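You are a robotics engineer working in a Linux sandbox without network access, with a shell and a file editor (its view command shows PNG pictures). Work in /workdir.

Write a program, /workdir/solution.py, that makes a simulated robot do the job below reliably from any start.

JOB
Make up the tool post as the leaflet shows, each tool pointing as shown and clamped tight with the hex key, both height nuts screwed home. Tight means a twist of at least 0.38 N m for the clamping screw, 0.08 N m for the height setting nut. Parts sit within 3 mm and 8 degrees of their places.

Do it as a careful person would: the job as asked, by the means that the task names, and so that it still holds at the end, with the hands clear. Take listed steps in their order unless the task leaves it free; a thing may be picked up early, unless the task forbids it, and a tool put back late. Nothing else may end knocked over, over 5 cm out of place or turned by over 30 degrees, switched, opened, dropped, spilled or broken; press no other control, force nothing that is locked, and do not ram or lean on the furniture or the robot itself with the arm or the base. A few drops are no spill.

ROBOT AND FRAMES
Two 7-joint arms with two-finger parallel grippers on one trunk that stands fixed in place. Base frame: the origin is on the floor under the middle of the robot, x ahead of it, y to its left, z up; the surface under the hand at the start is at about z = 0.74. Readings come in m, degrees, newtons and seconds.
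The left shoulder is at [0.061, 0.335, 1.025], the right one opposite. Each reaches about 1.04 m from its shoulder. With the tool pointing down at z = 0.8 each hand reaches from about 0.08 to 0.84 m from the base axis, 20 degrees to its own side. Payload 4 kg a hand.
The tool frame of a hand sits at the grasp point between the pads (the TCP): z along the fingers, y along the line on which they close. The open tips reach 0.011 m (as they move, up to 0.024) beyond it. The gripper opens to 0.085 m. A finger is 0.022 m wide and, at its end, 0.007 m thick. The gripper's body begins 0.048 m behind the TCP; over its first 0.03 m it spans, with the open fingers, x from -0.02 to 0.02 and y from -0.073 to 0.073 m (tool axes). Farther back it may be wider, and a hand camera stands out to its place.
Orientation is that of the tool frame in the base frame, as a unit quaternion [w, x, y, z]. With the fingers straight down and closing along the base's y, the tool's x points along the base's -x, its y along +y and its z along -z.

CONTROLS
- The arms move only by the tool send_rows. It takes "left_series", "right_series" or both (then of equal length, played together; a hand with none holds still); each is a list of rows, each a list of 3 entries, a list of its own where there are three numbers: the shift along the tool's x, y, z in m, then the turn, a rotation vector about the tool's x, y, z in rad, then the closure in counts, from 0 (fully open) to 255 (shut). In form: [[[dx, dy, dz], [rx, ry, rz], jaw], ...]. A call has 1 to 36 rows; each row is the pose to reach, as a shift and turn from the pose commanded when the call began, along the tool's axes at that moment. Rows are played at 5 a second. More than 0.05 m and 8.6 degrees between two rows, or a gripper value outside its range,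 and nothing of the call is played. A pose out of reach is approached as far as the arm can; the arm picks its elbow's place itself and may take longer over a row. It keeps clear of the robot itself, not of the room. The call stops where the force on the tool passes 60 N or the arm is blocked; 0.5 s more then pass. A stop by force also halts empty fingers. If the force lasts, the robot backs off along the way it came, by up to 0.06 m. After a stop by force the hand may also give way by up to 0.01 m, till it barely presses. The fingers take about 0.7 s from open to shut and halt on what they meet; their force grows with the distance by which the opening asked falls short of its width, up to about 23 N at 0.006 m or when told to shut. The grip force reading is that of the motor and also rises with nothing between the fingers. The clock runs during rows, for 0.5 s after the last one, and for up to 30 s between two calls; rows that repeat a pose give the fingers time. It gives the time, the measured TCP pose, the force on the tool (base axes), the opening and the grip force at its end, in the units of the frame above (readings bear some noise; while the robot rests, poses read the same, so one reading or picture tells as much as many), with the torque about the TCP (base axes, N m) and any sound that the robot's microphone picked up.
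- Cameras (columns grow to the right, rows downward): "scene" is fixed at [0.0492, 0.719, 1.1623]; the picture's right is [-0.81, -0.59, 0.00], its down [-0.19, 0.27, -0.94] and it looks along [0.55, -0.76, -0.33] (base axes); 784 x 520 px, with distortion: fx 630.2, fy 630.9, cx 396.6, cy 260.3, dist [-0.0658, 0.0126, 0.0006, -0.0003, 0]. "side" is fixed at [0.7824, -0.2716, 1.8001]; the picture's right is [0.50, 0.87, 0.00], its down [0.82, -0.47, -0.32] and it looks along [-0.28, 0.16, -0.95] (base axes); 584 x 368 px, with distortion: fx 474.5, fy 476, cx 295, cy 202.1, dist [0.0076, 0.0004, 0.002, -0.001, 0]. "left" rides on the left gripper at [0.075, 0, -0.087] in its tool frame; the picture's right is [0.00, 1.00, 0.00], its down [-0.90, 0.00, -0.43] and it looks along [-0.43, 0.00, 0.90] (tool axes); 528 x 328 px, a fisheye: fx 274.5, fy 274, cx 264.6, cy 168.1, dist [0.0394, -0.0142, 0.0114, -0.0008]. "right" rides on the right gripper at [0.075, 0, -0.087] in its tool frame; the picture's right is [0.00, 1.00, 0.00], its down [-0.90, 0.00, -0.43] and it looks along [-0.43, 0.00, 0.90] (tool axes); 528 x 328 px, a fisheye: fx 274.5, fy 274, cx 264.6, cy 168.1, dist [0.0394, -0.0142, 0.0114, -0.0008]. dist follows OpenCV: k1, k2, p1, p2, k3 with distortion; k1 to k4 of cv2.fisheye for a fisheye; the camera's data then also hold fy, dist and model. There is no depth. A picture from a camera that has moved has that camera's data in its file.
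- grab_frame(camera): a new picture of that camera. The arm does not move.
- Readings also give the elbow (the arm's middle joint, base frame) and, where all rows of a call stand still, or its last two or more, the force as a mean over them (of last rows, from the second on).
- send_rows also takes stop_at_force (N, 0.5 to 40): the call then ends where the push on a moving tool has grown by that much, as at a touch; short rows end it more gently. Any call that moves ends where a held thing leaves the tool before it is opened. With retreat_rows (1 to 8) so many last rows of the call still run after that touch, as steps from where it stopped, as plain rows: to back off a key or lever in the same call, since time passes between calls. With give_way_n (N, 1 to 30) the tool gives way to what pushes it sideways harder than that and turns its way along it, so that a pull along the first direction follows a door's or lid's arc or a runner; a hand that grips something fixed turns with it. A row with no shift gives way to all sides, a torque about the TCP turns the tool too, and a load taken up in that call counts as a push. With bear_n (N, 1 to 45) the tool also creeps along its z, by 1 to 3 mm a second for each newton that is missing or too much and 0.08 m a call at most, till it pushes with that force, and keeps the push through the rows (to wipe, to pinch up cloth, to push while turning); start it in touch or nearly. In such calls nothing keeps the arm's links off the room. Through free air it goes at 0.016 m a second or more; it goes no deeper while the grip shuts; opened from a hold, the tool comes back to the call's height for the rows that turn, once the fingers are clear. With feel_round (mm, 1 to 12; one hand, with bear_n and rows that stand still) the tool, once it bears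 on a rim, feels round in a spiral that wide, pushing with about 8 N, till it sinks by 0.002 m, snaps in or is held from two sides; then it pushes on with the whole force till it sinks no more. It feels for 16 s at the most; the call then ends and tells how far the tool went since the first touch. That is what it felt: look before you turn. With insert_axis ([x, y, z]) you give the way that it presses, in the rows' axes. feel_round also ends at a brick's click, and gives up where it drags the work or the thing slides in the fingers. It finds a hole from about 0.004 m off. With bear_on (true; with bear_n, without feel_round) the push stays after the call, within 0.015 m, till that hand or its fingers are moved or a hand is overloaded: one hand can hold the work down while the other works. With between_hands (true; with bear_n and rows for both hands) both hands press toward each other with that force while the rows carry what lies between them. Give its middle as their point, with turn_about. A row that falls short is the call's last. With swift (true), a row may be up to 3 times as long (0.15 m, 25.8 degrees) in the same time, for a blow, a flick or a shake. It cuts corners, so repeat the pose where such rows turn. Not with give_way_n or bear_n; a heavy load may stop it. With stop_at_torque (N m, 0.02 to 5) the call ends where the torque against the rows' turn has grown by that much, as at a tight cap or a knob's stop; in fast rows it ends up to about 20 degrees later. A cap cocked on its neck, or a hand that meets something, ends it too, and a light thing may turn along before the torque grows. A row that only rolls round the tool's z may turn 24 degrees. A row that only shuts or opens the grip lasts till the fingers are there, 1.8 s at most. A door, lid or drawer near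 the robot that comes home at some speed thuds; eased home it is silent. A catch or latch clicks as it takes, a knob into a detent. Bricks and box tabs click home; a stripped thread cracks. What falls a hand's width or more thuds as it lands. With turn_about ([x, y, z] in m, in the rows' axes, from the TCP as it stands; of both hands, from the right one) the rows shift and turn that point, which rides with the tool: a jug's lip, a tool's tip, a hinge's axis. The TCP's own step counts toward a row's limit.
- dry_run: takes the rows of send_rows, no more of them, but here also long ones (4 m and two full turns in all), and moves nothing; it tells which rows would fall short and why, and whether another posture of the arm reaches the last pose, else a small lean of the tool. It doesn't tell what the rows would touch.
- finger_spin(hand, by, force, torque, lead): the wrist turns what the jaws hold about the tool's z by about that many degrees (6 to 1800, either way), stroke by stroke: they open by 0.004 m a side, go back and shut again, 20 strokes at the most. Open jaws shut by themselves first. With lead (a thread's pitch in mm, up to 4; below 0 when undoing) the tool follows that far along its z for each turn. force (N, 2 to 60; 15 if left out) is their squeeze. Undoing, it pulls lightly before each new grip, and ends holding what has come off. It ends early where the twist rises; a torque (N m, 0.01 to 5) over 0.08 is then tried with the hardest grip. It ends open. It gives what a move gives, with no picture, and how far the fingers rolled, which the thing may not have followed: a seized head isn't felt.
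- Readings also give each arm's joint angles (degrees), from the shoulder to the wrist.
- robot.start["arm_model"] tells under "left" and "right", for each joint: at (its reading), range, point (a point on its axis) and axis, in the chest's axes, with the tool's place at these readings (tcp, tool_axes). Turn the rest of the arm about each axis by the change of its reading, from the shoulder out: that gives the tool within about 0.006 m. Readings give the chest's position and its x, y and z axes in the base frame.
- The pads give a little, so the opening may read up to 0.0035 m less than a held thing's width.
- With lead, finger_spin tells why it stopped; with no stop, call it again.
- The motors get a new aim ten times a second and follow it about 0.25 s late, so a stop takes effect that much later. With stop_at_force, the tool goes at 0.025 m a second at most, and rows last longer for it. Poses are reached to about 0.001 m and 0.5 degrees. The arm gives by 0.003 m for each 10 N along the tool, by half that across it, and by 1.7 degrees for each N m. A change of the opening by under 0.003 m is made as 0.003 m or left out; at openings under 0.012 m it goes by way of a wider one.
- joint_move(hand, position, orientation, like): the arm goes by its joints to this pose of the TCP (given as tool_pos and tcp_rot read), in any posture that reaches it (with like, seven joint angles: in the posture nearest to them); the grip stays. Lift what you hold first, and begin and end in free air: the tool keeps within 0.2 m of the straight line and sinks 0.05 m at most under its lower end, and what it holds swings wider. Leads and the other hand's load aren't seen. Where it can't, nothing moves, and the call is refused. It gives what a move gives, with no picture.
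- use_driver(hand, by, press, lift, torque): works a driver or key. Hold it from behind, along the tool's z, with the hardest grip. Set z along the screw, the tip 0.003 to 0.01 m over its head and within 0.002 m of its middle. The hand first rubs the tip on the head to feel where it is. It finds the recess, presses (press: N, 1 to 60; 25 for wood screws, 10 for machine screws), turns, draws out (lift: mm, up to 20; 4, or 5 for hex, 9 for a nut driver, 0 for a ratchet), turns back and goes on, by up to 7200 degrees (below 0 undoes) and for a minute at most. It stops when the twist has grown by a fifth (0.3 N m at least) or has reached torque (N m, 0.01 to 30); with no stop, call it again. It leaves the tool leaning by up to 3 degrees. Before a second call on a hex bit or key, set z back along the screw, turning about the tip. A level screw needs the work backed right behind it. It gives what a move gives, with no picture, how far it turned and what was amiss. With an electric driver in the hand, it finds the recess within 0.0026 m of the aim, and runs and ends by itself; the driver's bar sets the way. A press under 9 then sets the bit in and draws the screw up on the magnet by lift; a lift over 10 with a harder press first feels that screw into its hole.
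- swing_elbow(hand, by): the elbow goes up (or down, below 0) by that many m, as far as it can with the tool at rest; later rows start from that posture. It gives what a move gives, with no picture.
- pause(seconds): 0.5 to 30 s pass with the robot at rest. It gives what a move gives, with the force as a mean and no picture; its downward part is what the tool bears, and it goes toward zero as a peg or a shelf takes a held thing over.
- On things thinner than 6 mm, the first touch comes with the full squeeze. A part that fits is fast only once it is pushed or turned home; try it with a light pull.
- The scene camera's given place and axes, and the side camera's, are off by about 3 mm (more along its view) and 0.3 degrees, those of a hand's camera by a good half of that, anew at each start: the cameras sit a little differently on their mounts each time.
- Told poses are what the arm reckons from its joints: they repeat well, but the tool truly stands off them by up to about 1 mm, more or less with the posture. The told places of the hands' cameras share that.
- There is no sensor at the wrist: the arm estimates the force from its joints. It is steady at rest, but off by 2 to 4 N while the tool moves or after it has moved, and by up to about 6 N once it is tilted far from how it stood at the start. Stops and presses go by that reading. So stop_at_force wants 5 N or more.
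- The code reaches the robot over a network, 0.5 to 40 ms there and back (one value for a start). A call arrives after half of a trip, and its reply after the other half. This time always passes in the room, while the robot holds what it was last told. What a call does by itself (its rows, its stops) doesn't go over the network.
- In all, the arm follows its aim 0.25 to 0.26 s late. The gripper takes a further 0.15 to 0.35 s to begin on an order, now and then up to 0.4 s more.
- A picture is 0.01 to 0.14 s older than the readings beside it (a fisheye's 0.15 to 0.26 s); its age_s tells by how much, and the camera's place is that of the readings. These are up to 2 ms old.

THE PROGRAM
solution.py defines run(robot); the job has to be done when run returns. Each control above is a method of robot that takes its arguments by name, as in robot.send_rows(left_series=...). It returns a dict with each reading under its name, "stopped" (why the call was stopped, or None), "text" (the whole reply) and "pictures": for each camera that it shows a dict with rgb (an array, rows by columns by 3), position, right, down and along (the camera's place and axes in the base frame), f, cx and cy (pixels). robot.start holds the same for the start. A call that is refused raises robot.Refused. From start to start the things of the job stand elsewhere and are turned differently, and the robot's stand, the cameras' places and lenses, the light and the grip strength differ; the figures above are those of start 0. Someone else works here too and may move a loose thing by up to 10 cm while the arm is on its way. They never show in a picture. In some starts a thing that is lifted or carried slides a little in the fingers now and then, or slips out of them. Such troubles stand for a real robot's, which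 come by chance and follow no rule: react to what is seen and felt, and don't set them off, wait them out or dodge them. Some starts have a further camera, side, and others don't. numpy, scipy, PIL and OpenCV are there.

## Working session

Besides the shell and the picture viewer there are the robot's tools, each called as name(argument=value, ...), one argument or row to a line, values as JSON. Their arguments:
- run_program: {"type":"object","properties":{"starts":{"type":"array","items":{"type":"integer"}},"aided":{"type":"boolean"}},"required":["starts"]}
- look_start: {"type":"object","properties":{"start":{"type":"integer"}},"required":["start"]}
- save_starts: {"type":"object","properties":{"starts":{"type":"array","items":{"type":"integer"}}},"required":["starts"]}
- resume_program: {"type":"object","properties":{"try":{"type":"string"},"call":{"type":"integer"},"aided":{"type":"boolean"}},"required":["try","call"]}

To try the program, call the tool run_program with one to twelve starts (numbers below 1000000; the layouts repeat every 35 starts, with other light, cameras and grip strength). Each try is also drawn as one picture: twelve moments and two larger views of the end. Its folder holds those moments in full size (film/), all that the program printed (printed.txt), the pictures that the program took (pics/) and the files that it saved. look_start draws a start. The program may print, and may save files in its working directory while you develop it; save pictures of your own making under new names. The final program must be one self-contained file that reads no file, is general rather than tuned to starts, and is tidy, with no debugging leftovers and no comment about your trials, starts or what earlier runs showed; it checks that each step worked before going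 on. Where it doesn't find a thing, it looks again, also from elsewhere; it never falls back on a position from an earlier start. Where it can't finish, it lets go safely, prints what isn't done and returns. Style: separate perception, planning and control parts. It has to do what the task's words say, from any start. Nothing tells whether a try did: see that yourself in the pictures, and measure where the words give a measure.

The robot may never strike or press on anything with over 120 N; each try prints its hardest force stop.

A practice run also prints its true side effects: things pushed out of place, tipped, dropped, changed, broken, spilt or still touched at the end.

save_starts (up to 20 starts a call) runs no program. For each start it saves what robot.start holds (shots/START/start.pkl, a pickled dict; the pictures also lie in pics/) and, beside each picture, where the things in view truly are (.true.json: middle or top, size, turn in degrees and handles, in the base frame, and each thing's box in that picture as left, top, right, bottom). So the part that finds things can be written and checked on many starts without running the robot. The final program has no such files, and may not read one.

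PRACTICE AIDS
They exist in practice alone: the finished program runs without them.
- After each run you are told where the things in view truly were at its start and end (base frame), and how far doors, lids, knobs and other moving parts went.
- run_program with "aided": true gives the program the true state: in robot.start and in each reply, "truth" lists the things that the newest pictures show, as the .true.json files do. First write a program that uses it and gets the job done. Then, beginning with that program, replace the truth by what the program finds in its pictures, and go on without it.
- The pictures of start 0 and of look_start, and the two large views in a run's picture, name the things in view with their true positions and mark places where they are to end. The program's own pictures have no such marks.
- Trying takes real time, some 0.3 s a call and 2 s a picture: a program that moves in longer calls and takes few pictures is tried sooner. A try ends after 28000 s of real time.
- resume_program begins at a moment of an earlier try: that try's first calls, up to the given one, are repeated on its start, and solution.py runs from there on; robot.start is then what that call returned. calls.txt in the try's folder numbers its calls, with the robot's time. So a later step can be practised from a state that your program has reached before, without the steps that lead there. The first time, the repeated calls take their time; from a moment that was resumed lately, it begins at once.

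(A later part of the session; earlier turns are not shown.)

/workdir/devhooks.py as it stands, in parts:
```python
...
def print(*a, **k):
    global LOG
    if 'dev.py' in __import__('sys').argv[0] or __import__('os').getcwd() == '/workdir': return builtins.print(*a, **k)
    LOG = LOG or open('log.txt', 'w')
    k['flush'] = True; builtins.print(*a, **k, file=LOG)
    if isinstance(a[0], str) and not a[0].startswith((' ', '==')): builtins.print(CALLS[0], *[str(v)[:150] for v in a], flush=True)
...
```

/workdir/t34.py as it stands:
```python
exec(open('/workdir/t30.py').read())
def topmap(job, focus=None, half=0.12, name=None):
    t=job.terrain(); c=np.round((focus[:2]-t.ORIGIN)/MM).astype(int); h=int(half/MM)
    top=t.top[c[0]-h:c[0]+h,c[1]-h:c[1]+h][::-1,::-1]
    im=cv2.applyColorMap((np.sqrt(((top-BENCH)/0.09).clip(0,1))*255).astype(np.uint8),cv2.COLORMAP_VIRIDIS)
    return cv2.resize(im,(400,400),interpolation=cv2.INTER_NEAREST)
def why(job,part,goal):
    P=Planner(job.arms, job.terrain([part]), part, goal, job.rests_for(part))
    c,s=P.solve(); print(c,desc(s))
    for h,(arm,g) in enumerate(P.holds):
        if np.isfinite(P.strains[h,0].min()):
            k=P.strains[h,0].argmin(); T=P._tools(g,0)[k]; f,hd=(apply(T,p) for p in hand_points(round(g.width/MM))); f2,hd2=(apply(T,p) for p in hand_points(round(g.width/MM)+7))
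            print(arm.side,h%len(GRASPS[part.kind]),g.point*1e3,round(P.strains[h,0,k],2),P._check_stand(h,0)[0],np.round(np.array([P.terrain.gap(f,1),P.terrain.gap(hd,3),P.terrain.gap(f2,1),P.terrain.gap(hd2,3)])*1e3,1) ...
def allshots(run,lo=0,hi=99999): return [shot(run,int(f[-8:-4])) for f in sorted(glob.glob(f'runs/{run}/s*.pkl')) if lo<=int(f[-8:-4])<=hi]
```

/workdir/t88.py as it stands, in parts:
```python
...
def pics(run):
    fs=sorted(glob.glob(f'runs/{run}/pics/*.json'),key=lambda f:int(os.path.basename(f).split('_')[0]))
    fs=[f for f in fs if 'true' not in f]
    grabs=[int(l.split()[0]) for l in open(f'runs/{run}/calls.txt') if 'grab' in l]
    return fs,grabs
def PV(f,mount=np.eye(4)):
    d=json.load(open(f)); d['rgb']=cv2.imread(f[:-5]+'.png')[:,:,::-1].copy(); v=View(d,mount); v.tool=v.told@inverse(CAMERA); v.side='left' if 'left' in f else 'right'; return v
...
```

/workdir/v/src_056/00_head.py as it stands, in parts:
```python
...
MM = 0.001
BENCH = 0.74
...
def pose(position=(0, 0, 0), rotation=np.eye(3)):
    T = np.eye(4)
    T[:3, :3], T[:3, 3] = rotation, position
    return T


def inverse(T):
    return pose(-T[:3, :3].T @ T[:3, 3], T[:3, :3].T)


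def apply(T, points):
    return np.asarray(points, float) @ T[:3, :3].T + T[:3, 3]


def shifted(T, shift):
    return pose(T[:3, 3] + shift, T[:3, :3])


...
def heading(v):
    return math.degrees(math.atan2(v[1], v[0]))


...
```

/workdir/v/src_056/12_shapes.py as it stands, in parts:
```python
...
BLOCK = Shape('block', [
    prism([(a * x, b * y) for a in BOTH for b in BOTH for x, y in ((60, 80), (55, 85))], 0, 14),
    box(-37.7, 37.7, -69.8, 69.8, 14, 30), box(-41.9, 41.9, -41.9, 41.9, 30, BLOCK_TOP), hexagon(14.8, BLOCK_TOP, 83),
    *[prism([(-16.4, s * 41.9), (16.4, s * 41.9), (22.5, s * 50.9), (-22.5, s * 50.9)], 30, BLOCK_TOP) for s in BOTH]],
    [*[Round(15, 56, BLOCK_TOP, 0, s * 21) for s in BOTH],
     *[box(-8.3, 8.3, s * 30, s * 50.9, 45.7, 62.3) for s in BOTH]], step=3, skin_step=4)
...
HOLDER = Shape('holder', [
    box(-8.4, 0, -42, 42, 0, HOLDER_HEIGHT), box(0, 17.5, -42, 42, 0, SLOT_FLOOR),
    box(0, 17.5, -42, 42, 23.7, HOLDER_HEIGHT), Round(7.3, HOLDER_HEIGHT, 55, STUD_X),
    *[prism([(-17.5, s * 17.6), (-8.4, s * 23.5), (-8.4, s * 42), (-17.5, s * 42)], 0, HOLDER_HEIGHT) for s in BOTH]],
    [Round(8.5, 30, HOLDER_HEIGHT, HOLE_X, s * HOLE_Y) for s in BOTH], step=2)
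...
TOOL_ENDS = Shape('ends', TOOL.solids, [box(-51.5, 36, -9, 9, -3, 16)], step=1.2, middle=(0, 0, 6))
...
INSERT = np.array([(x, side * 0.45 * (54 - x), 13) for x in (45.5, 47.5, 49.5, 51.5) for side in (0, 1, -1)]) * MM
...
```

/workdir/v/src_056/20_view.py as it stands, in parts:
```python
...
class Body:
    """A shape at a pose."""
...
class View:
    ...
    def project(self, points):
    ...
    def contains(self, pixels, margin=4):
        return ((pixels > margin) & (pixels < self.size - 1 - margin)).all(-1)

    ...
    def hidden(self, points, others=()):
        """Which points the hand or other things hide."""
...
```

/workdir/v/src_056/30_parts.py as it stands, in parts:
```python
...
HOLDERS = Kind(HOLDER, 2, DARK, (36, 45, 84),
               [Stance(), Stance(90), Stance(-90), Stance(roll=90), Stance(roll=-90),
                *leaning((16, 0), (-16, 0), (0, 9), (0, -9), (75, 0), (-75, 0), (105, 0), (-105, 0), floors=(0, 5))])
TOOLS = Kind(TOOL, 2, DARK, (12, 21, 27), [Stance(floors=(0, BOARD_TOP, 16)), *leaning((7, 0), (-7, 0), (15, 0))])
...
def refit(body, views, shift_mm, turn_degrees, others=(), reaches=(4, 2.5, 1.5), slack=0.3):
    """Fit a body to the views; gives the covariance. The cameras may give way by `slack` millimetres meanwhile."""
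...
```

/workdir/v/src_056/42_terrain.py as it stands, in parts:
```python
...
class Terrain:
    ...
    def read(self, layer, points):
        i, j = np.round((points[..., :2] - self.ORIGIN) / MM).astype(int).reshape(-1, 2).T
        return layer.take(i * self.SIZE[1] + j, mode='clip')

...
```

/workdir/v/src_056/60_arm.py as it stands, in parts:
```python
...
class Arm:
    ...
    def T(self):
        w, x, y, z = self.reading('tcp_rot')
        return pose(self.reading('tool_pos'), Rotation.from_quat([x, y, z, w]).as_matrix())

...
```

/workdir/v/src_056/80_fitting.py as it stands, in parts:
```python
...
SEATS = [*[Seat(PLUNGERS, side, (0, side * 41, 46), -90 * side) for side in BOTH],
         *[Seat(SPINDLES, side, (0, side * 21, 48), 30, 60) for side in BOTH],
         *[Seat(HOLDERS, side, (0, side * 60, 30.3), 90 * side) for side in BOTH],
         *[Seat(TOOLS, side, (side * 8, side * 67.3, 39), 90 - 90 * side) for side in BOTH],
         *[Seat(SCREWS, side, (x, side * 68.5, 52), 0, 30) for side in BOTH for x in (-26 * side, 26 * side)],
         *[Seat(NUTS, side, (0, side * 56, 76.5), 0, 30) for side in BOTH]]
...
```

View /workdir/v/a.png

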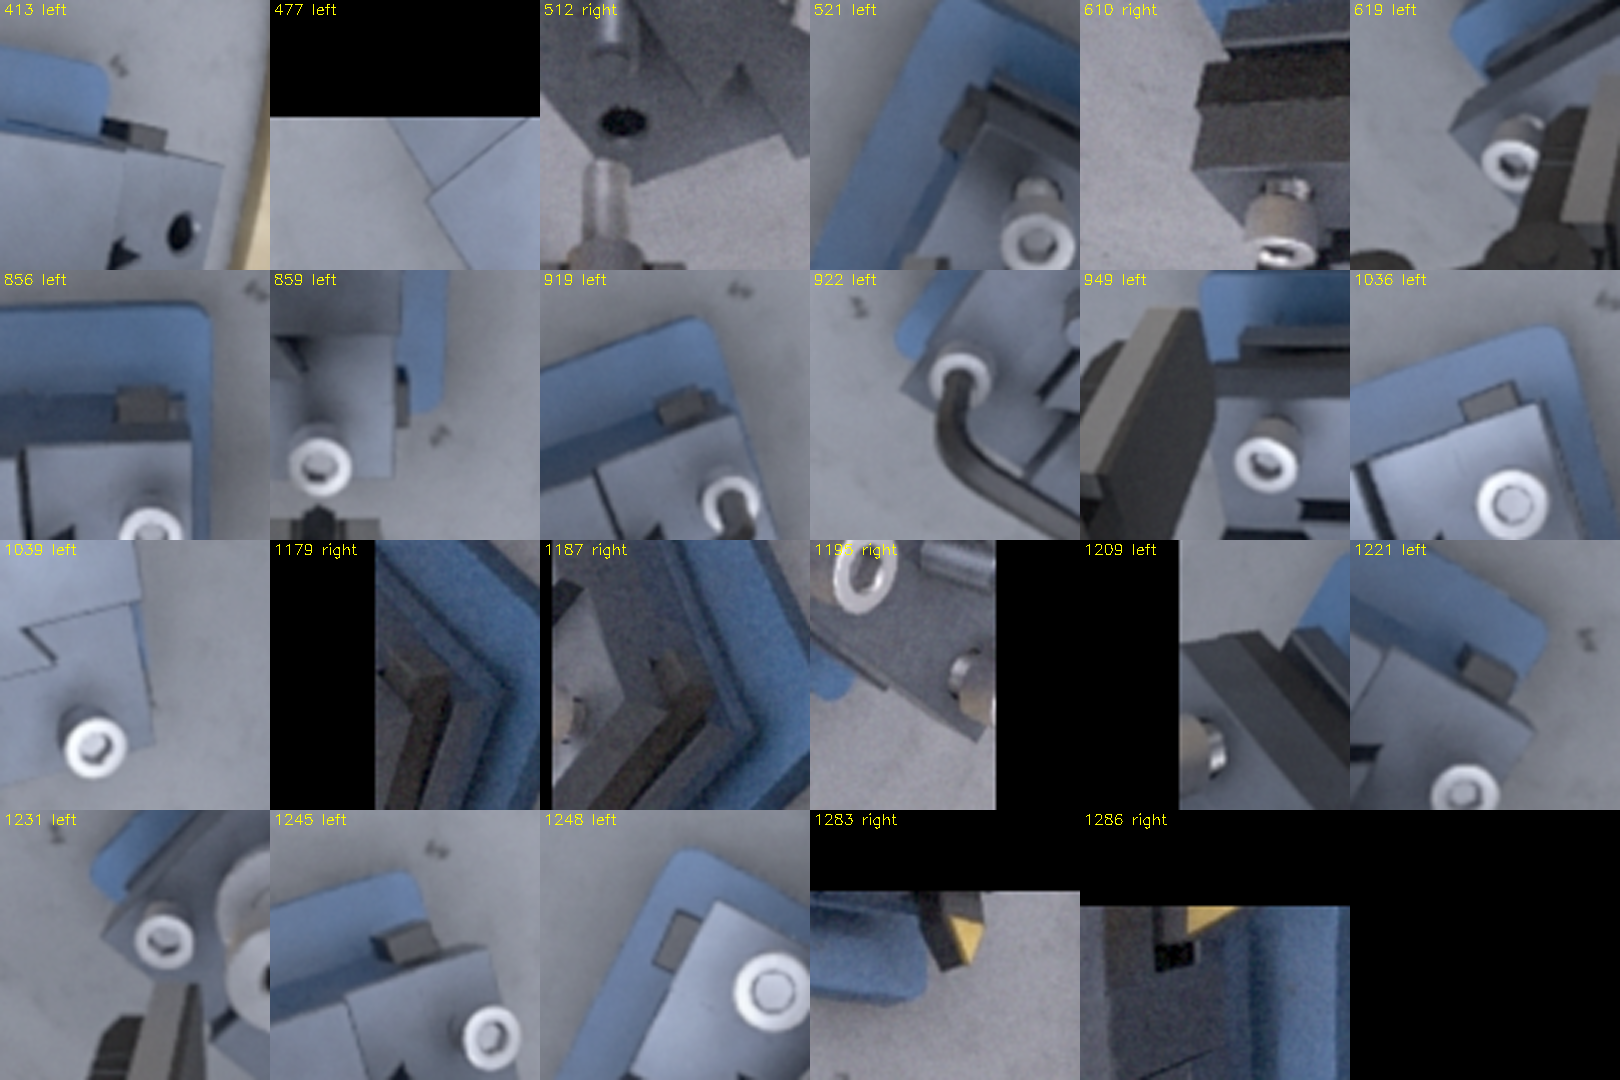

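```bash
cd /workdir; cat src/35_world.py | sed -n 1,125p; sed -n 1,98p src/86_shove.py
```

```text
class World:
    """What is known of the bench and the things on it."""

    def __init__(self, bench):
        self.bench, self.front = bench, None
        self.block, self.leaflet, self.fixtures, self.parts = None, None, [], []
        self.home = None        # where the block stood at first
        self.key_home = None    # where the key belongs

    def lacking(self):
        return {kind: kind.count - sum(part.kind is kind for part in self.parts) for kind in KINDS}

    def bounds(self):
        """The corners of the part of the bench that belongs to the job."""
        return self.home[:3, 3] - [0.3, 0.55, 0], self.home[:3, 3] + [0.26, 0.55, 0]

    def move_block(self, T):
        for part in self.parts:
            if part.seat:
                part.T = T @ inverse(self.block.T) @ part.T
        self.block.T = T

    def track_block(self, view):
        """Follow small moves of the block; tells whether the picture shows it."""
        block = Body(BLOCK, self.block.T)
        refit(block, [view], (2, 2, 0.01), (0.01, 0.01, 1), self.parts, (6, 4, 2.5, 1.5), slack=0.2)
        self.block.match = block.match    # dev
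        if block.match > 0.45:
            self.move_block(block.T)
        return block.match > 0.45

    @property
    def rest(self):
        return next((body for body in self.fixtures if body.shape is REST), None)

    def note_key_home(self, key):
        """Take the key's pose as its place, unless it has left its rest since it was first seen."""
        if self.key_home is None or self.rest is None or np.linalg.norm(key.middle - self.rest.middle) < 0.028:
            self.key_home = key.T

    def bodies(self, but=()):
        return [b for b in (self.block, *self.fixtures, *self.parts) if b and b not in but]

    def obstacles(self, but=()):
        return self.bodies(but) + ([self.leaflet, Body(LEAFLET_STAND, self.leaflet.T)] if self.leaflet else [])

    def blind_areas(self):
        """The leaflet and the floor before the bench, where no part is to be looked for."""
        areas = [np.array([(self.front + 0.003 - x, y, self.bench) for x, y in ((0, -1), (0, 1), (0.4, 1), (0.4, -1))])]
        if self.leaflet:
            edges = (-0.002 * LEAFLET_UP, 0.3 * LEAFLET_UP, 0.2 * X)
            areas += [apply(self.leaflet.T, [a - 0.222 * Y, a + 0.222 * Y, b + 0.222 * Y, b - 0.222 * Y])
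                      for a, b in itertools.combinations(edges, 2)]
        return areas

    def around(self, offset, half):
        """Cells of the bench about a spot given from the block."""
        cells = self.block.T[:3, 3] + offset + grid_points((-half, half), (-half, half), 0.003, 0).reshape(-1, 3)
        cells[:, 2] = self.bench
        return cells

    def find_block(self, views, near):
        relief = Relief(views, self.bench, near - 0.16, near + 0.16)
        cells = near + grid_points((-0.04, 0.04), (-0.04, 0.04), 0.002, 0).reshape(-1, 3)
        block = find_fixture(relief, views, BLOCK, cells, range(-30, 31))
        if block:
            self.move_block(shifted(block.T, (self.block.T - block.T)[2, 3] * Z))
        return block is not None

    def find_fixtures(self, views):
        middle = self.block.T[:3, 3]
        relief = Relief(views, self.bench, middle - [0.33, 0.45, 0], middle + [0.2, 0.45, 0], 15)
        self.front = relief.front_edge(middle[0] - 0.2)
        boards = [find_fixture(relief, views, BOARDS[side], self.around([-0.05, side * 0.245, 0], 0.07), range(-25, 26),
                               [self.block]) for side in BOTH]
        self.fixtures = [board for board in boards if board]
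        cells = relief.cells([BOARD_TOP], WOOD, -1)
        cells = cells[(cells[:, 0] > self.front) & outside(cells, self.bodies(), 0.02)]
        rest = find_fixture(relief, views, REST, cells, range(180), self.bodies()) if len(cells) else None
        self.fixtures += [rest] if rest else []

    def find_leaflet(self, views):
        middle = self.block.T[:3, 3]
        relief = Relief(views, self.bench, middle - [0, 0.33, 0], middle + [0.35, 0.33, 0])
        cells = self.around([0.17, 0, 0], 0.1)
        self.leaflet = find_fixture(relief, views, LEAFLET, cells, range(-25, 26), self.bodies())

    def follow_fixture(self, body, views):
        """Take a fixture's place afresh from the views, also if it has been moved."""
        others, middle, yaw = self.bodies([body]), body.T[:3, 3], round(heading(body.T[:3, 0]))
        refit(body, best_views(views, body, 5), (1.5, 1.5, 0.01), (0.01, 0.01, 1), others, (7, 4, 2.5, 1.5))
        if body.match < 0.55:
            cells = middle + grid_points((-0.1, 0.1), (-0.1, 0.1), 0.003, 0).reshape(-1, 3)
            found = find_fixture(Relief(views, self.bench, middle - 0.25, middle + 0.25, 15), views, body.shape, cells,
                                 range(yaw - 25, yaw + 26), others)
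            note('fixture', body.match, found and (found.match, (found.T - body.T)[:3, 3] / MM))
            if found and found.match > body.match + 0.1:
                body.T = found.T

    def find_parts(self, wanted, views, low, high, but=()):
        return find_parts(wanted, views, self.bodies(but), self.bench, np.maximum(low[:2], [self.front, -1]), high,
                          self.blind_areas())

    def find_parts_on_block(self, wanted, views):
        """The large parts are looked for on top of the block, the small ones on its ledges too."""
        middle, half, tops = self.block.T[:3, 3], np.array([0.1, 0.14, 0]), (BLOCK, HOLDER, TOOL)
        found = find_parts({kind: count for kind, count in wanted.items() if kind not in SMALL}, views, self.bodies(),
                           self.bench + (BLOCK_TOP - BOARD_TOP + 0.4) * MM, middle - half, middle + half, tops=tops)
        known = [*self.bodies(), *found]
        for view in views:
            view.discount(known, tops=tops)
        points = apply(self.block.T, grid_points((-0.045, 0.05), (-0.075, 0.08), 0.03, 0).reshape(-1, 3))
        for kind in (kind for kind in SMALL if wanted[kind]):
            parts = filter(None, (find_small([kind], views, point, known, self.bench) for point in points))
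            found += sorted(parts, key=lambda part: -part.worth)[:1]
        return found


def calibrate(block, views):
    """Fit the block and the camera's seat on the hand to views of the block from several sides."""
    block_moves, seat = Freedom(block.T, (5, 5, 0.7), (0.1, 0.1, 3)), Freedom(None, (1.5, 1.5, 2.5), 0.3)
    adjust([Link(block, view, [block_moves], [seat, Freedom(None, 0.3, 0.03)]) for view in views], (7, 5, 3, 2, 1.5))
    return seat.local


GIVE = 0.012    # by how much the arm lags behind while it slides the block


class Mover(Tightener):
    """Drawing the block within reach of an upright hand, and putting it back."""

    rest_home = None

    def shove(self, body, face, distance, width, tilt, depth=0.0):
        """Slide a body along the x axis of `face` with two fingers that bear on it there, `depth` above their tips."""
        way = np.sign(distance)
        bearing = pose(np.array([-11 * way, 0, tip_reach(width / MM)]) * MM - depth * Z)
        touch = face @ pose(rotation=rot(Y, -tilt) @ DOWN) @ inverse(bearing)
        back, terrain = -way * 0.008 * face[:3, 0], self.terrain([body])
        choices = [(arm, shifted(touch @ pose(rotation=rot(Z, turn)), back)) for arm in self.arms for turn in (0, 180)]
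        arm, start = min(choices, key=lambda choice: min(terrain.crowding(choice[1], width), 20) + sum(
            choice[0].reach.strain(shifted(choice[1], shift)) for shift in (0.03 * Z, distance * face[:3, 0])))
        self.go(arm, shifted(start, 0.03 * Z), width)
        if arm.push(start, 10, step=0.01) > 0.003:
            arm.move(0.03 * Z)
            raise Trouble(f'something is in the way of the hand by the {body.shape.name}')
        arm.glide(shifted(start, distance * face[:3, 0] - back), step=0.004, rest=5)
        note('shoved', arm.force, (arm.T - start)[:3, 3] / MM, distance / MM)
        moved = (arm.T - start)[:3, 3] @ face[:3, 0] - way * 0.008
        arm.move(2 * back + 0.004 * Z, step=0.005)
        arm.move(0.04 * Z)
        return arm, shifted(body.T, moved * face[:3, 0])

    def shove_block(self, distance):
        world = self.world
        face = world.block.T @ pose(np.array([41.9, 0, BLOCK_TOP] if distance < 0 else [-41.9, 0, 52]) * MM)
        _, T = self.shove(world.block, face, distance + math.copysign(GIVE, distance), 0.05, 22, 0.022 * (distance < 0))
        world.move_block(T)
        self.find_block_again(T[:3, 3])

    def shove_rest(self, distance):
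        """Slide the key's rest, with the key on it, square to its long sides."""
        world, rest = self.world, self.world.rest
        across = rest.T @ pose(rotation=rot(Z, 90 * np.sign(rest.T[0, 1])))
        arm, T = self.shove(rest, across @ pose([-0.035 * np.sign(distance), 0, 0.003]), distance, 0.05, 0)
        for part in self.loose():
            if overlap(part, rest) > -0.003:
                part.T = T @ inverse(rest.T) @ part.T
        if world.key_home is not None:
            world.key_home = T @ inverse(rest.T) @ world.key_home
        rest.T = T
        views = self.close_views(arm, rest.middle, 2, 0.22)
        refit(rest, views, (4, 4, 0.1), (0, 0, 3), world.bodies([rest]), (9, 6, 3, 1.5))
        note('rest', (rest.T - T)[:3, 3] / MM, rest.match)

    def shortfall(self):
        """By how much the block stands too far off."""
        for pull in np.arange(0, 0.2, 0.003):
            shift = -pull * self.world.block.T[:3, 0]
            if all(any(self.can_drive(arm, seat, shift) for arm in self.arms) for seat in SCREW_SEATS):
                return pull
        raise Trouble('the block is out of reach')

    def draw_in(self):
        world = self.world
        for _ in range(4):
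            if not self.shortfall():
                return
            pull = max(self.shortfall() + 0.008, 0.012)
            zone = [Body(BLOCK, world.block.T @ pose(-d * X)) for d in np.arange(pull + 0.015, -0.03, -0.02)]
            push = self.rest_shift(zone[0])
            if push:
                zone += [Body(REST, shifted(world.rest.T, d * X)) for d in (-push - 0.01, 0.03)]
            for part in self.loose():
                if part.kind is not KEYS and not outside(apply(part.T, part.shape.skin), zone, 0.01).all():
                    self.lay_aside(part, zone)
            if push:
                self.rest_home = world.rest.T if self.rest_home is None else self.rest_home
                self.shove_rest(-push)
            self.shove_block(-pull)
        raise Trouble('the block did not come within reach')

    def rest_shift(self, block):
        """How far the key's rest has to give way to the block."""
        rest = self.world.rest
        if rest is None:
            return 0.0
        corners = apply(inverse(block.T) @ rest.T, REST.skin)
        reach = corners[abs(corners[:, 1]) < 0.09, 0].max(initial=-1) + 0.06
        room = apply(rest.T, REST.corners)[:, 0].min() - self.world.front + 0.015
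        return min(reach + 0.005, room) if reach > 0.008 else 0.0

    def push_back(self):
        world = self.world
        for _ in range(3):
            distance = (inverse(world.block.T) @ world.home)[0, 3]
            if distance < 0.02:
                break
            self.shove_block(distance)
        if self.rest_home is not None and np.linalg.norm((self.rest_home - world.rest.T)[:3, 3]) > 0.02:
            self.shove_rest(np.linalg.norm((self.rest_home - world.rest.T)[:3, 3]))
```

```bash
cd /workdir; cat > t94.py <<'E'
exec(open('/workdir/t88.py').read())
run=sys.argv[1]; fs,grabs=pics(run); fs=fs[-len(grabs):]
B=pose(np.array([float(sys.argv[2]),float(sys.argv[3]),BENCH]))
seat=[s for s in SEATS if s.kind is TOOLS][int(sys.argv[4])]
def fitB(v,B,wide):
    best=None
    for dx in (np.arange(-0.12,0.01,0.008) if wide else [0]):
      for dy in ((-0.008,0,0.008) if wide else [0]):
        b=Body(BLOCK,shifted(B,[dx,dy,0])); hold=[Body(HOLDER,b.T@s.T) for s in SEATS if s.kind is HOLDERS]
        refit(b,[v],(3,3,0.01),(0.01,0.01,2),hold,(9,6,4,2.5,1.5),slack=0.5)
        if best is None or b.evidence>best.evidence: best=b
    return best
ims=[]; first=True
for f,n in zip(fs,grabs):
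    if not int(sys.argv[5])<=n<=int(sys.argv[6]): continue
    v=PV(f)
    if first:
        b=fitB(v,B,True); B=b.T; first=False; print(B[:3,3],heading(B[:3,0]),b.match)
    tip=apply(B@seat.T,INSERT[0])
    px=v.project(tip[None])
    if not v.contains(px).all() or np.linalg.norm(v.eye-tip)>0.25: continue
    b=fitB(v,B,False)
    hold=[Body(HOLDER,b.T@s.T) for s in SEATS if s.kind is HOLDERS]
    if v.hidden(tip[None],[b,*hold]).all(): continue
    t=Body(TOOL_ENDS,b.T@seat.T); refit(t,[v],(2.5,2.5,0.3),(0.1,0.1,2),[b,*hold],(6,4,2.5,1.5),slack=0.1)
    L=inverse(b.T)@t.T
    print(n,v.side,round(b.match,2),round(t.match,2),np.round((L-seat.T)[:3,3]/MM,1),round(heading((inverse(seat.T)@L)[:3,0]),1))
    x,y=px[0].astype(int)
    im=cv2.copyMakeBorder(v.rgb[:,:,::-1].copy(),60,60,60,60,cv2.BORDER_CONSTANT)[y+15:y+105,x+15:x+105]
    im=cv2.resize((255*(im/255.)**0.7).astype(np.uint8),(270,270),interpolation=cv2.INTER_CUBIC)
    cv2.putText(im,f'{n} {v.side}',(3,14),0,0.5,(0,255,255),1); ims.append(im)
print(len(ims))
ims=ims[:30]
while len(ims)%6: ims.append(ims[0]*0)
cv2.imwrite('v/a.png',np.vstack([np.hstack(ims[i:i+6]) for i in range(0,len(ims),6)]))
E
time python3 t94.py 056_start126 0.7553 0.0823 1 394 1260
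```

```text
[0.66 0.08 0.74] 0.8084113166979376 0.6324971540099921
394 left 0.64 0.74 [-0.5 -1.1  0. ] -3.3
413 left 0.64 0.75 [ 1.3 -0.8  0.2] -1.8
470 left 0.58 0.63 [-1.2 -1.5 -0.2] -1.2
500 right 0.78 0.56 [-0.2  2.8  0.3] -0.4
512 right 0.58 0.79 [ 1.3 -1.4 -0. ] -2.7
610 right 0.47 0.53 [ 0.3 -0.5  0.3] -0.6
619 left 0.52 0.63 [ 1.2 -1.2 -0. ] -2.2
636 left 0.5 0.64 [ 3.5 -3.   0.2] -2.8
657 left 0.69 0.64 [ 0.7 -0.2 -0. ] -0.1
666 left 0.69 0.69 [ 1.1 -1.7  0. ] -1.8
671 left 0.64 0.68 [ 0.8 -0.4  0.4] -0.3
733 left 0.66 0.7 [ 1.  -0.7  0.2] -0.3
859 left 0.58 0.57 [-0.1  0.2  0.5] -0.2
922 left 0.56 0.79 [ 0.6 -1.2  0. ] -1.0
936 left 0.64 0.19 [ 5.6 -1.3  0. ] -0.4
942 left 0.72 0.38 [ 1.5 -2.8  0. ] 1.1
945 left 0.62 0.73 [ 1.6 -5.2 -0.1] 2.1
949 left 0.71 0.7 [ 1.  -1.5 -0.1] 4.6
952 left 0.65 0.25 [-3.4  1.8 -0. ] 0.1
955 left 0.65 0.42 [ 3.  -0.8 -0. ] 4.8
958 left 0.54 0.2 [-1.7  3.3  0. ] -0.6
962 left 0.74 0.1 [0.8 0.7 0. ] 2.1
968 right 0.71 0.24 [ 0.2 -1.7  0. ] -0.7
972 right 0.71 0.25 [ 0.2 -2.  -0. ] -0.2
1036 left 0.67 0.55 [ 2.6  0.8 -0.1] 0.4
1039 left 0.62 0.75 [ 1.3 -6.3  0. ] 1.9
1087 left 0.69 0.74 [ 1.2 -6.1  0. ] 0.3
1090 left 0.62 0.65 [ 1.7 -4.1 -0. ] 1.1
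1128 left 0.59 0.3 [-3.7  1.2 -0. ] 4.3
1195 right 0.68 0.2 [-0.4 -1.2 -0. ] 1.9
1205 left 0.58 0.53 [ 3.3 -2.   0. ] 1.7
1209 left 0.65 0.58 [ 2.  -1.5 -0.1] 2.1
1213 left 0.74 0.16 [ 1.9 -1.3 -0. ] -0.2
1217 left 0.64 0.7 [ 1.7 -5.6  0.1] -1.2
1231 left 0.51 0.77 [ 2.8 -2.8  0. ] 1.1
1245 left 0.59 0.68 [ 2.9 -2.9  0.1] 3.9
1248 left 0.57 0.75 [ 3.2 -2.1  0.3] 3.8
37
real	0m6.753s
user	0m6.780s
sys	0m0.160s
```

View /workdir/v/a.png

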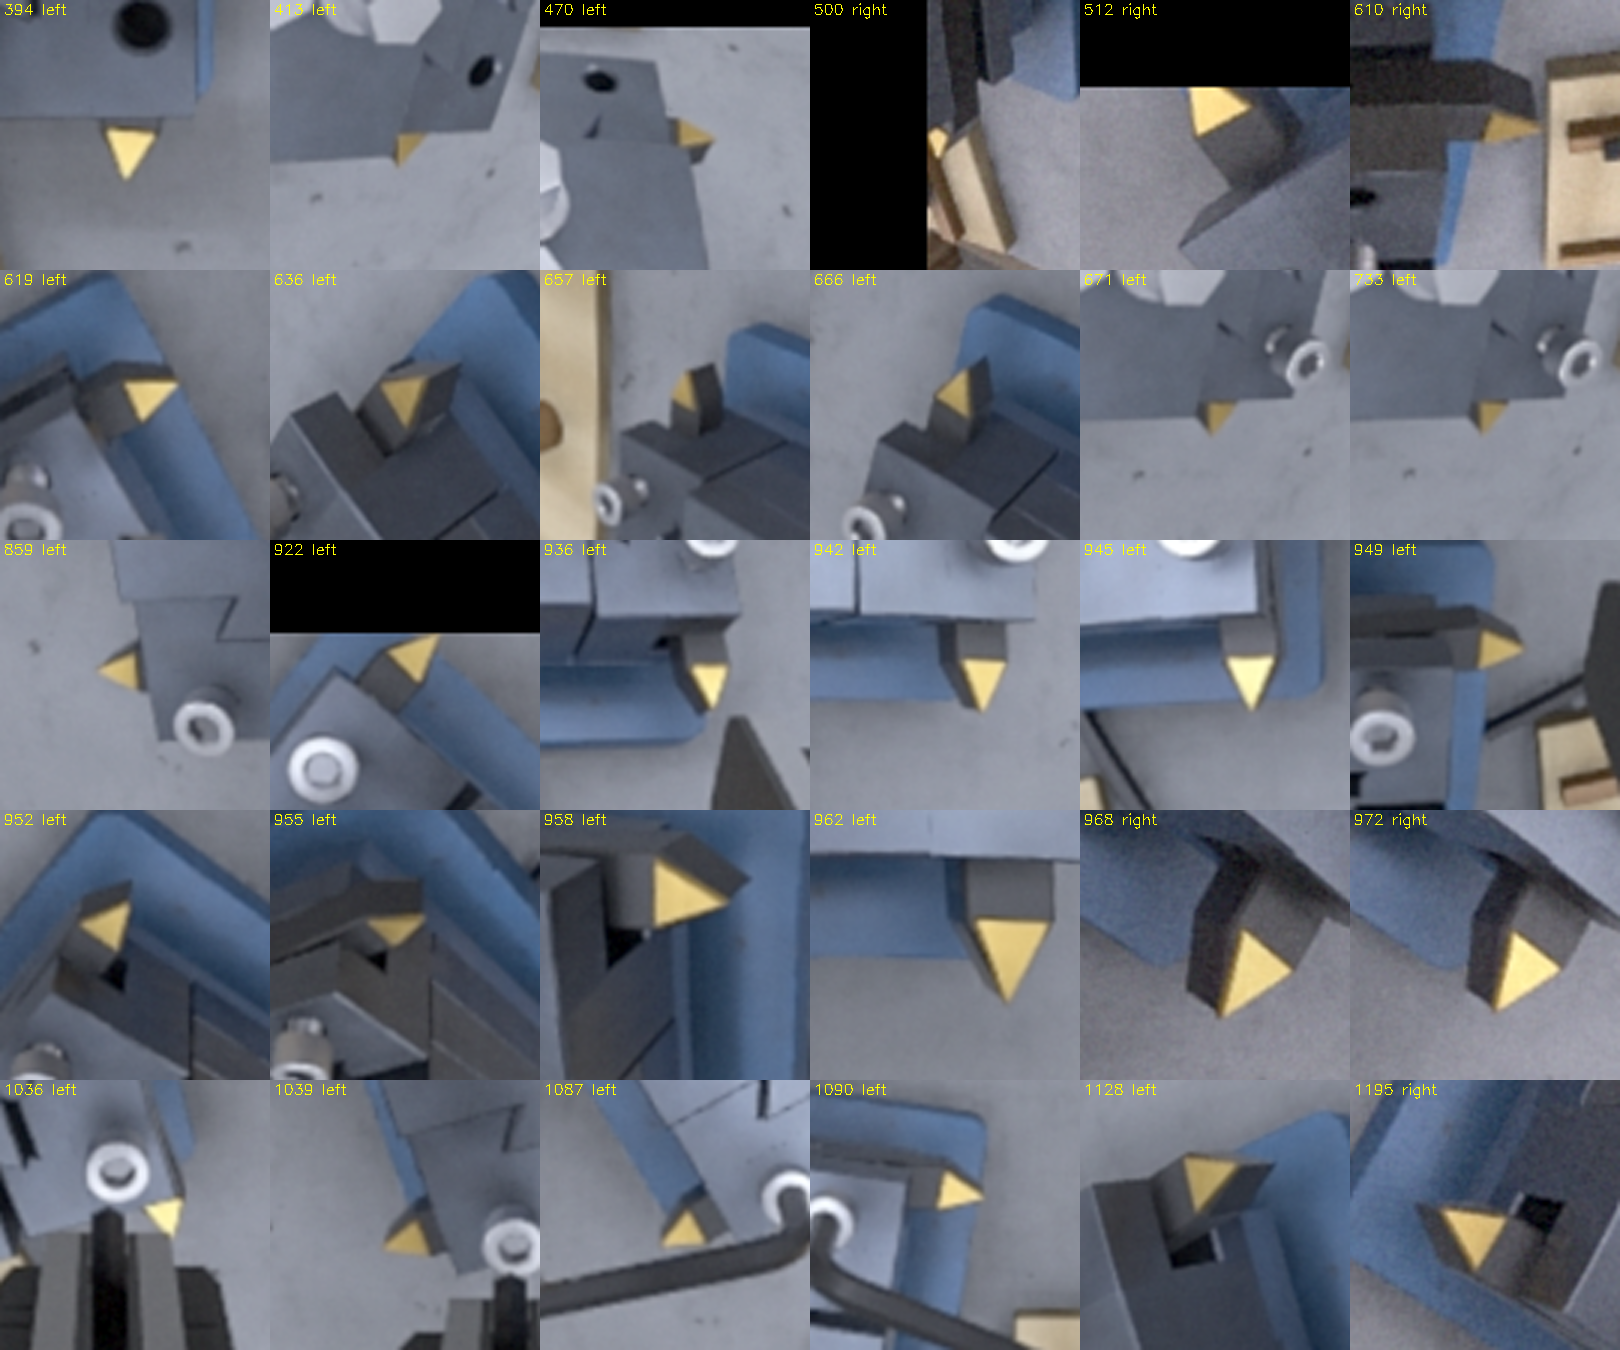

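```bash
cd /workdir; sed -n 915,940p runs/056_start126/calls.txt | cut -c1-230; cat src/84_key.py; python3 t88.py 056_start126 919 922 933 936 942 949
```

```text
915 2200.2 s send_rows
916 2201.2 s send_rows
917 2203.9 s send_rows
918 2205.0 s send_rows
919 2205.0 s grab_frame
920 2209.3 s send_rows
921 2210.4 s send_rows
922 2210.4 s grab_frame
923 2213.1 s send_rows
924 2214.2 s send_rows
925 2215.7 s send_rows
926 2216.8 s send_rows
927 2217.9 s send_rows
928 2218.6 s send_rows
929 2220.6 s send_rows
930 2221.4 s send_rows
931 2224.4 s send_rows
932 2225.5 s send_rows
933 2226.5 s send_rows
934 2228.8 s send_rows
935 2229.9 s send_rows
936 2229.9 s grab_frame
937 2231.5 s send_rows
938 2232.8 s send_rows
939 2239.5 s joint_move
940 2242.5 s send_rows


KEY_DOWN = pose(rotation=rot(Y, 90)) @ pose([-0.0327, 0, -0.0917])    # the key, standing on its short end
SOCKET_DEPTH, LEVER = 0.0047, 0.055
TIGHT = 0.7    # N m on the key; well over what is asked for, as the arm feels it only roughly


class Tightener(Fitter):
    """Work with the hex key."""

    def __init__(self, robot):
        super().__init__(robot)
        self.key_used = False
        self.misses = collections.Counter()    # for each arm, how often it did not get the key into a screw

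    def head(self, seat):
        return apply(self.place(seat), 0.028 * Z)

    def key_poses(self, seat, height):
        return [pose(self.head(seat) + height * Z, rot(Z, yaw)) @ KEY_DOWN for yaw in range(0, 360, 15)]

    def can_drive(self, arm, seat, shift=0.0):
        return arm.reach.slack(pose(self.head(seat) + 0.065 * Z + shift, DOWN)) > 0.011

    def take_key(self, arm, seat):
        key = self.spare(KEYS, self.head(seat))
        if self.other(arm).held is key and self.other(arm).grasp is GRASPS[KEYS][0]:
            self.return_key()
        if not self.key_used:
            self.inspect(self.arm_near(key.middle), key)
            self.world.note_key_home(key)
            self.key_used = True
        self.bring(key, Goal(self.key_poses(seat, 0.005), fitting_leads(KEYS), 0.015 * Z, arm))

    def return_key(self):
        key, home = self.spare(KEYS, self.world.block.middle), self.world.key_home

        def at_home():
            return np.linalg.norm(apply(key.T - home, KEY.corners), axis=1).max() < 0.025

        if key not in self.loose() or not at_home():
            step = self.bring(key, Goal([home], resting_leads(KEYS)))
            self.put_down(step.arm, step.T)
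        self.inspect(self.arm_near(key.middle), key)
        if not at_home():
            raise Trouble('the key does not lie in its place')

    def tighten(self, seat):
        """A screw falls to the arm nearer to the block if that one reaches it, so the key seldom changes hands.

        Where an arm keeps missing the socket, the other one takes over.
        """
        if not (self.fitted(seat) and self.fitted(seat).snug):
            if any(arm.held and arm.held.kind is KEYS for arm in self.arms):
                self.return_key()
            self.fit_screw(seat)
        arm = self.arm_near(self.world.home[:3, 3])
        if not all(self.can_drive(arm, s) for s in SCREW_SEATS if s.side == seat.side):
            arm = self.arm_near(self.head(seat))
        if self.misses[arm] > self.misses[self.other(arm)] + 2 and self.can_drive(self.other(arm), seat):
            arm = self.other(arm)
        self.take_key(arm, seat)
        if not any(self.turn_key(arm, seat) > TIGHT for _ in range(3)):
            raise Trouble('the key did not get the screw tight')

    def turn_key(self, arm, seat):
        """Set the key in a screw, turn it by its long arm, and draw it out again; gives the twist that was felt."""
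        key, axis = arm.held, self.engage(arm, seat)
        arm.glide(turned(arm.T, rot(Z, 4), axis), turn=2, rest=2)
        self.stand_key(arm, axis)
        tool = key.T @ arm.grasp.T
        self.grip_key(arm, key, turned(tool, rot(tool[:3, 1], -math.degrees(LEVER / 0.27)), axis + 0.3 * Z))
        twist = self.wrench(arm, axis)
        self.stand_key(arm, axis)
        self.withdraw_key(arm, key, axis)
        return twist

    def aim_key(self, arm, seat):
        """Find a screw's head and the key's tip by sight, and their heights by a touch on the head's rim.

        Gives the head, and the tip in the tool frame. Two pictures a quarter turn apart show how far the camera is off.
        """
        tools = [T @ arm.grasp.T for T in self.key_poses(seat, 0.02)]
        tool, views = tools[np.argmin(abs(arm.reach.posture(tools)[2] + 20))], []
        for turn in (0, 90):
            self.go(arm, turned(tool, rot(Z, turn), tool[:3, 3]))
            views.append(arm.look())
        self.sight(views[1])
        heads = [find_head(view, self.place(seat)) for view in views]
        if heads[0] is None or heads[1] is None:
            self.fitted(seat).snug = False
            raise Missing(self.fitted(seat))
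        tip = find_key_tip(views, apply(inverse(arm.grasp.T) @ inverse(KEY_DOWN), np.zeros(3)))
        if tip is not None and arm.width < arm.grasp.width + 0.0008:
            error = np.r_[np.linalg.solve((views[1].tool - views[0].tool)[:2, :2], (heads[1] - heads[0])[:2]), 0]
            head, tip = heads[1] - arm.T[:3, :3] @ error, tip - error
            rim = shifted(arm.T, head + 0.004 * arm.T[:3, 1] - apply(arm.T, tip))
            arm.glide(shifted(rim, 0.008 * Z), step=0.006)
            arm.push(shifted(rim, -0.007 * Z), 5, step=0.002)
            longer, ray = (arm.T - rim)[2, 3], tip - CAMERA[:3, 3]
            note('rim', longer / MM, 'error', error / MM, (head - self.head(seat)) / MM, (tip + longer * ray / ray[2]) / MM)
            arm.move(0.002 * Z)
            if abs(longer) < 0.005:
                return head, tip + longer * ray / ray[2]
        arm.move(0.02 * Z)
        self.set_down(arm)

    def engage(self, arm, seat):
        """Press the key's short end on a screw and roll it, in widening circles, until it sinks in; gives the head.

        Each lap ends with a little way back, which frees a key that has caught in the mouth of the socket.
        """
        head, tip = self.aim_key(arm, seat)
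        start = shifted(arm.T, head - apply(arm.T, tip))
        for height in (0.002, 0.0003):
            arm.glide(shifted(start, height * Z), step=0.002, rest=1)
        width = arm.width
        for lap in range(23):
            aim = shifted(start, (arm.T - start)[2, 3] * Z)
            radius, press = (0.6 + 0.4 * (lap // 8)) * MM, 5 + lap // 8
            arm.bear([shifted(turned(aim, rot(Z, -8 * lap - turn), head), radius * level(60 * k + 25 * lap) * (k < 12))
                      for k, turn in enumerate([*range(1, 13), 10, 8])], press)
            sunk = head - apply(arm.T, tip)
            note('lap', lap, sunk / MM, arm.force, arm.width / MM, arm.reading('moment')[2], arm.idle)
            if arm.width > width + 0.0005:
                arm.glide(turned(arm.T, rot(Z, 12), head), turn=2)
                break
            if sunk[2] > 0.002:
                return head
        self.misses[arm] += 1
        arm.move(0.02 * Z, step=0.004)
        raise Trouble('the key did not get into the screw')

    def stand_key(self, arm, axis):
        """Let go of the key, which stays standing in its screw."""
        key = arm.held
        key.T = pose(axis - SOCKET_DEPTH * Z, rot(Z, heading(np.cross(arm.T[:3, 1], -Z)))) @ KEY_DOWN
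        arm.release()

    def grip_key(self, arm, key, tool):
        arm.glide(tool, step=0.01, rest=2)
        taken = arm.take(key, GRASPS[KEYS][0])
        note('key grip', arm.width / MM, arm.force)
        if not taken:
            arm.release()
            arm.move(0.03 * Z)
            raise Missing(key)

    def withdraw_key(self, arm, key, axis):
        """See how the key leans in its screw, take it squarely by the bend again, and draw it out."""
        arm.move(0.025 * Z)
        tip, across = axis - SOCKET_DEPTH * Z, key.T[:3, 1]
        views = [view for s in BOTH for view in self.close_views(arm, key.middle, 1, 0.16, unit(s * across + 0.3 * Z))]
        fits = [Part(KEYS, turned(key.T, rot(Z, yaw) @ rot(across, lean), tip))
                for yaw in (-6, 0, 6) for lean in (0, -4)]
        for fit in fits:
            refit(fit, views, 1.5, 2, self.world.bodies([key]), (6, 4, 2.5, 1.5))
        best = max(fits, key=lambda fit: fit.match)
        note('standing', (apply(best.T @ inverse(KEY_DOWN), np.zeros(3)) - tip) / MM, np.degrees(rotvec((inverse(key.T) @ best.T)[:3, :3])), best.match, view=views[0], bodies=[best])
        key.T, tip = best.T, apply(best.T @ inverse(KEY_DOWN), np.zeros(3))
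        if best.match < KEYS.seen:
            raise Missing(key)
        tool = key.T @ GRASPS[KEYS][0].T
        tool = turned(tool, spin(swing(tool[:3, 1], tool[:3, 1] * [1, 1, 0])), tool[:3, 3])
        self.go(arm, shifted(tool, 0.03 * Z), 0.018)
        self.grip_key(arm, key, tool)
        arm.grip = arm.first_grip = inverse(arm.grasp.T)
        arm.glide(turned(arm.T, spin(swing(arm.T[:3, 2], -Z)), tip), turn=1.5)
        for turn in (0, 3, -6, 3):
            arm.glide(turned(arm.T, rot(Z, turn), tip), turn=2)
            if not arm.move(0.012 * Z, step=0.002, stop_at_force=9):
                break
        arm.move(0.012 * Z)

    def wrench(self, arm, axis):
        """Turn the key by its long arm until the screw holds against it; gives the twist that was felt."""
        start, width, idle = arm.T, arm.width, arm.force
        for turn in range(2, 76, 2):
            arm.glide(turned(start, rot(Z, -turn), axis), turn=1.5, rest=2)
            pried = np.clip((arm.width - width) / 0.0015, 0, 1)
            twist = np.cross(arm.T[:3, 3] - axis, arm.force - idle)[2] + pried * 0.018 * arm.reading('grasp_force')
            note('wrench', turn, twist, arm.force - idle, arm.width / MM, arm.reading('moment')[2])
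            if twist > TIGHT or arm.roll > 172 or np.linalg.norm((arm.force - idle)[:2]) > 18:
                break
        for _ in range(8):
            arm.glide(turned(arm.T, rot(Z, 3), axis), turn=2, rest=2)
            note('ease', np.cross(arm.T[:3, 3] - axis, arm.force - idle)[2], arm.force - idle, arm.width / MM)
            if np.cross(arm.T[:3, 3] - axis, arm.force - idle)[2] < 0.12:
                break
        return twist
206 202 ['runs/056_start126/pics/000_left.json', 'runs/056_start126/pics/000_scene.json', 'runs/056_start126/pics/000_side.json', 'runs/056_start126/pics/000_right.json', 'runs/056_start126/pics/009_left.json', 'runs/056_start126/pics/013_left.json']
919 runs/056_start126/pics/983_left.json [0.67 0.05 0.91]
922 runs/056_start126/pics/986_left.json [0.68 0.05 0.91]
936 runs/056_start126/pics/1000_left.json [0.56 0.07 0.87]
936 runs/056_start126/pics/1000_left.json [0.56 0.07 0.87]
942 runs/056_start126/pics/1006_left.json [0.55 0.07 0.86]
949 runs/056_start126/pics/1013_left.json [ 0.64 -0.02  0.86]
```

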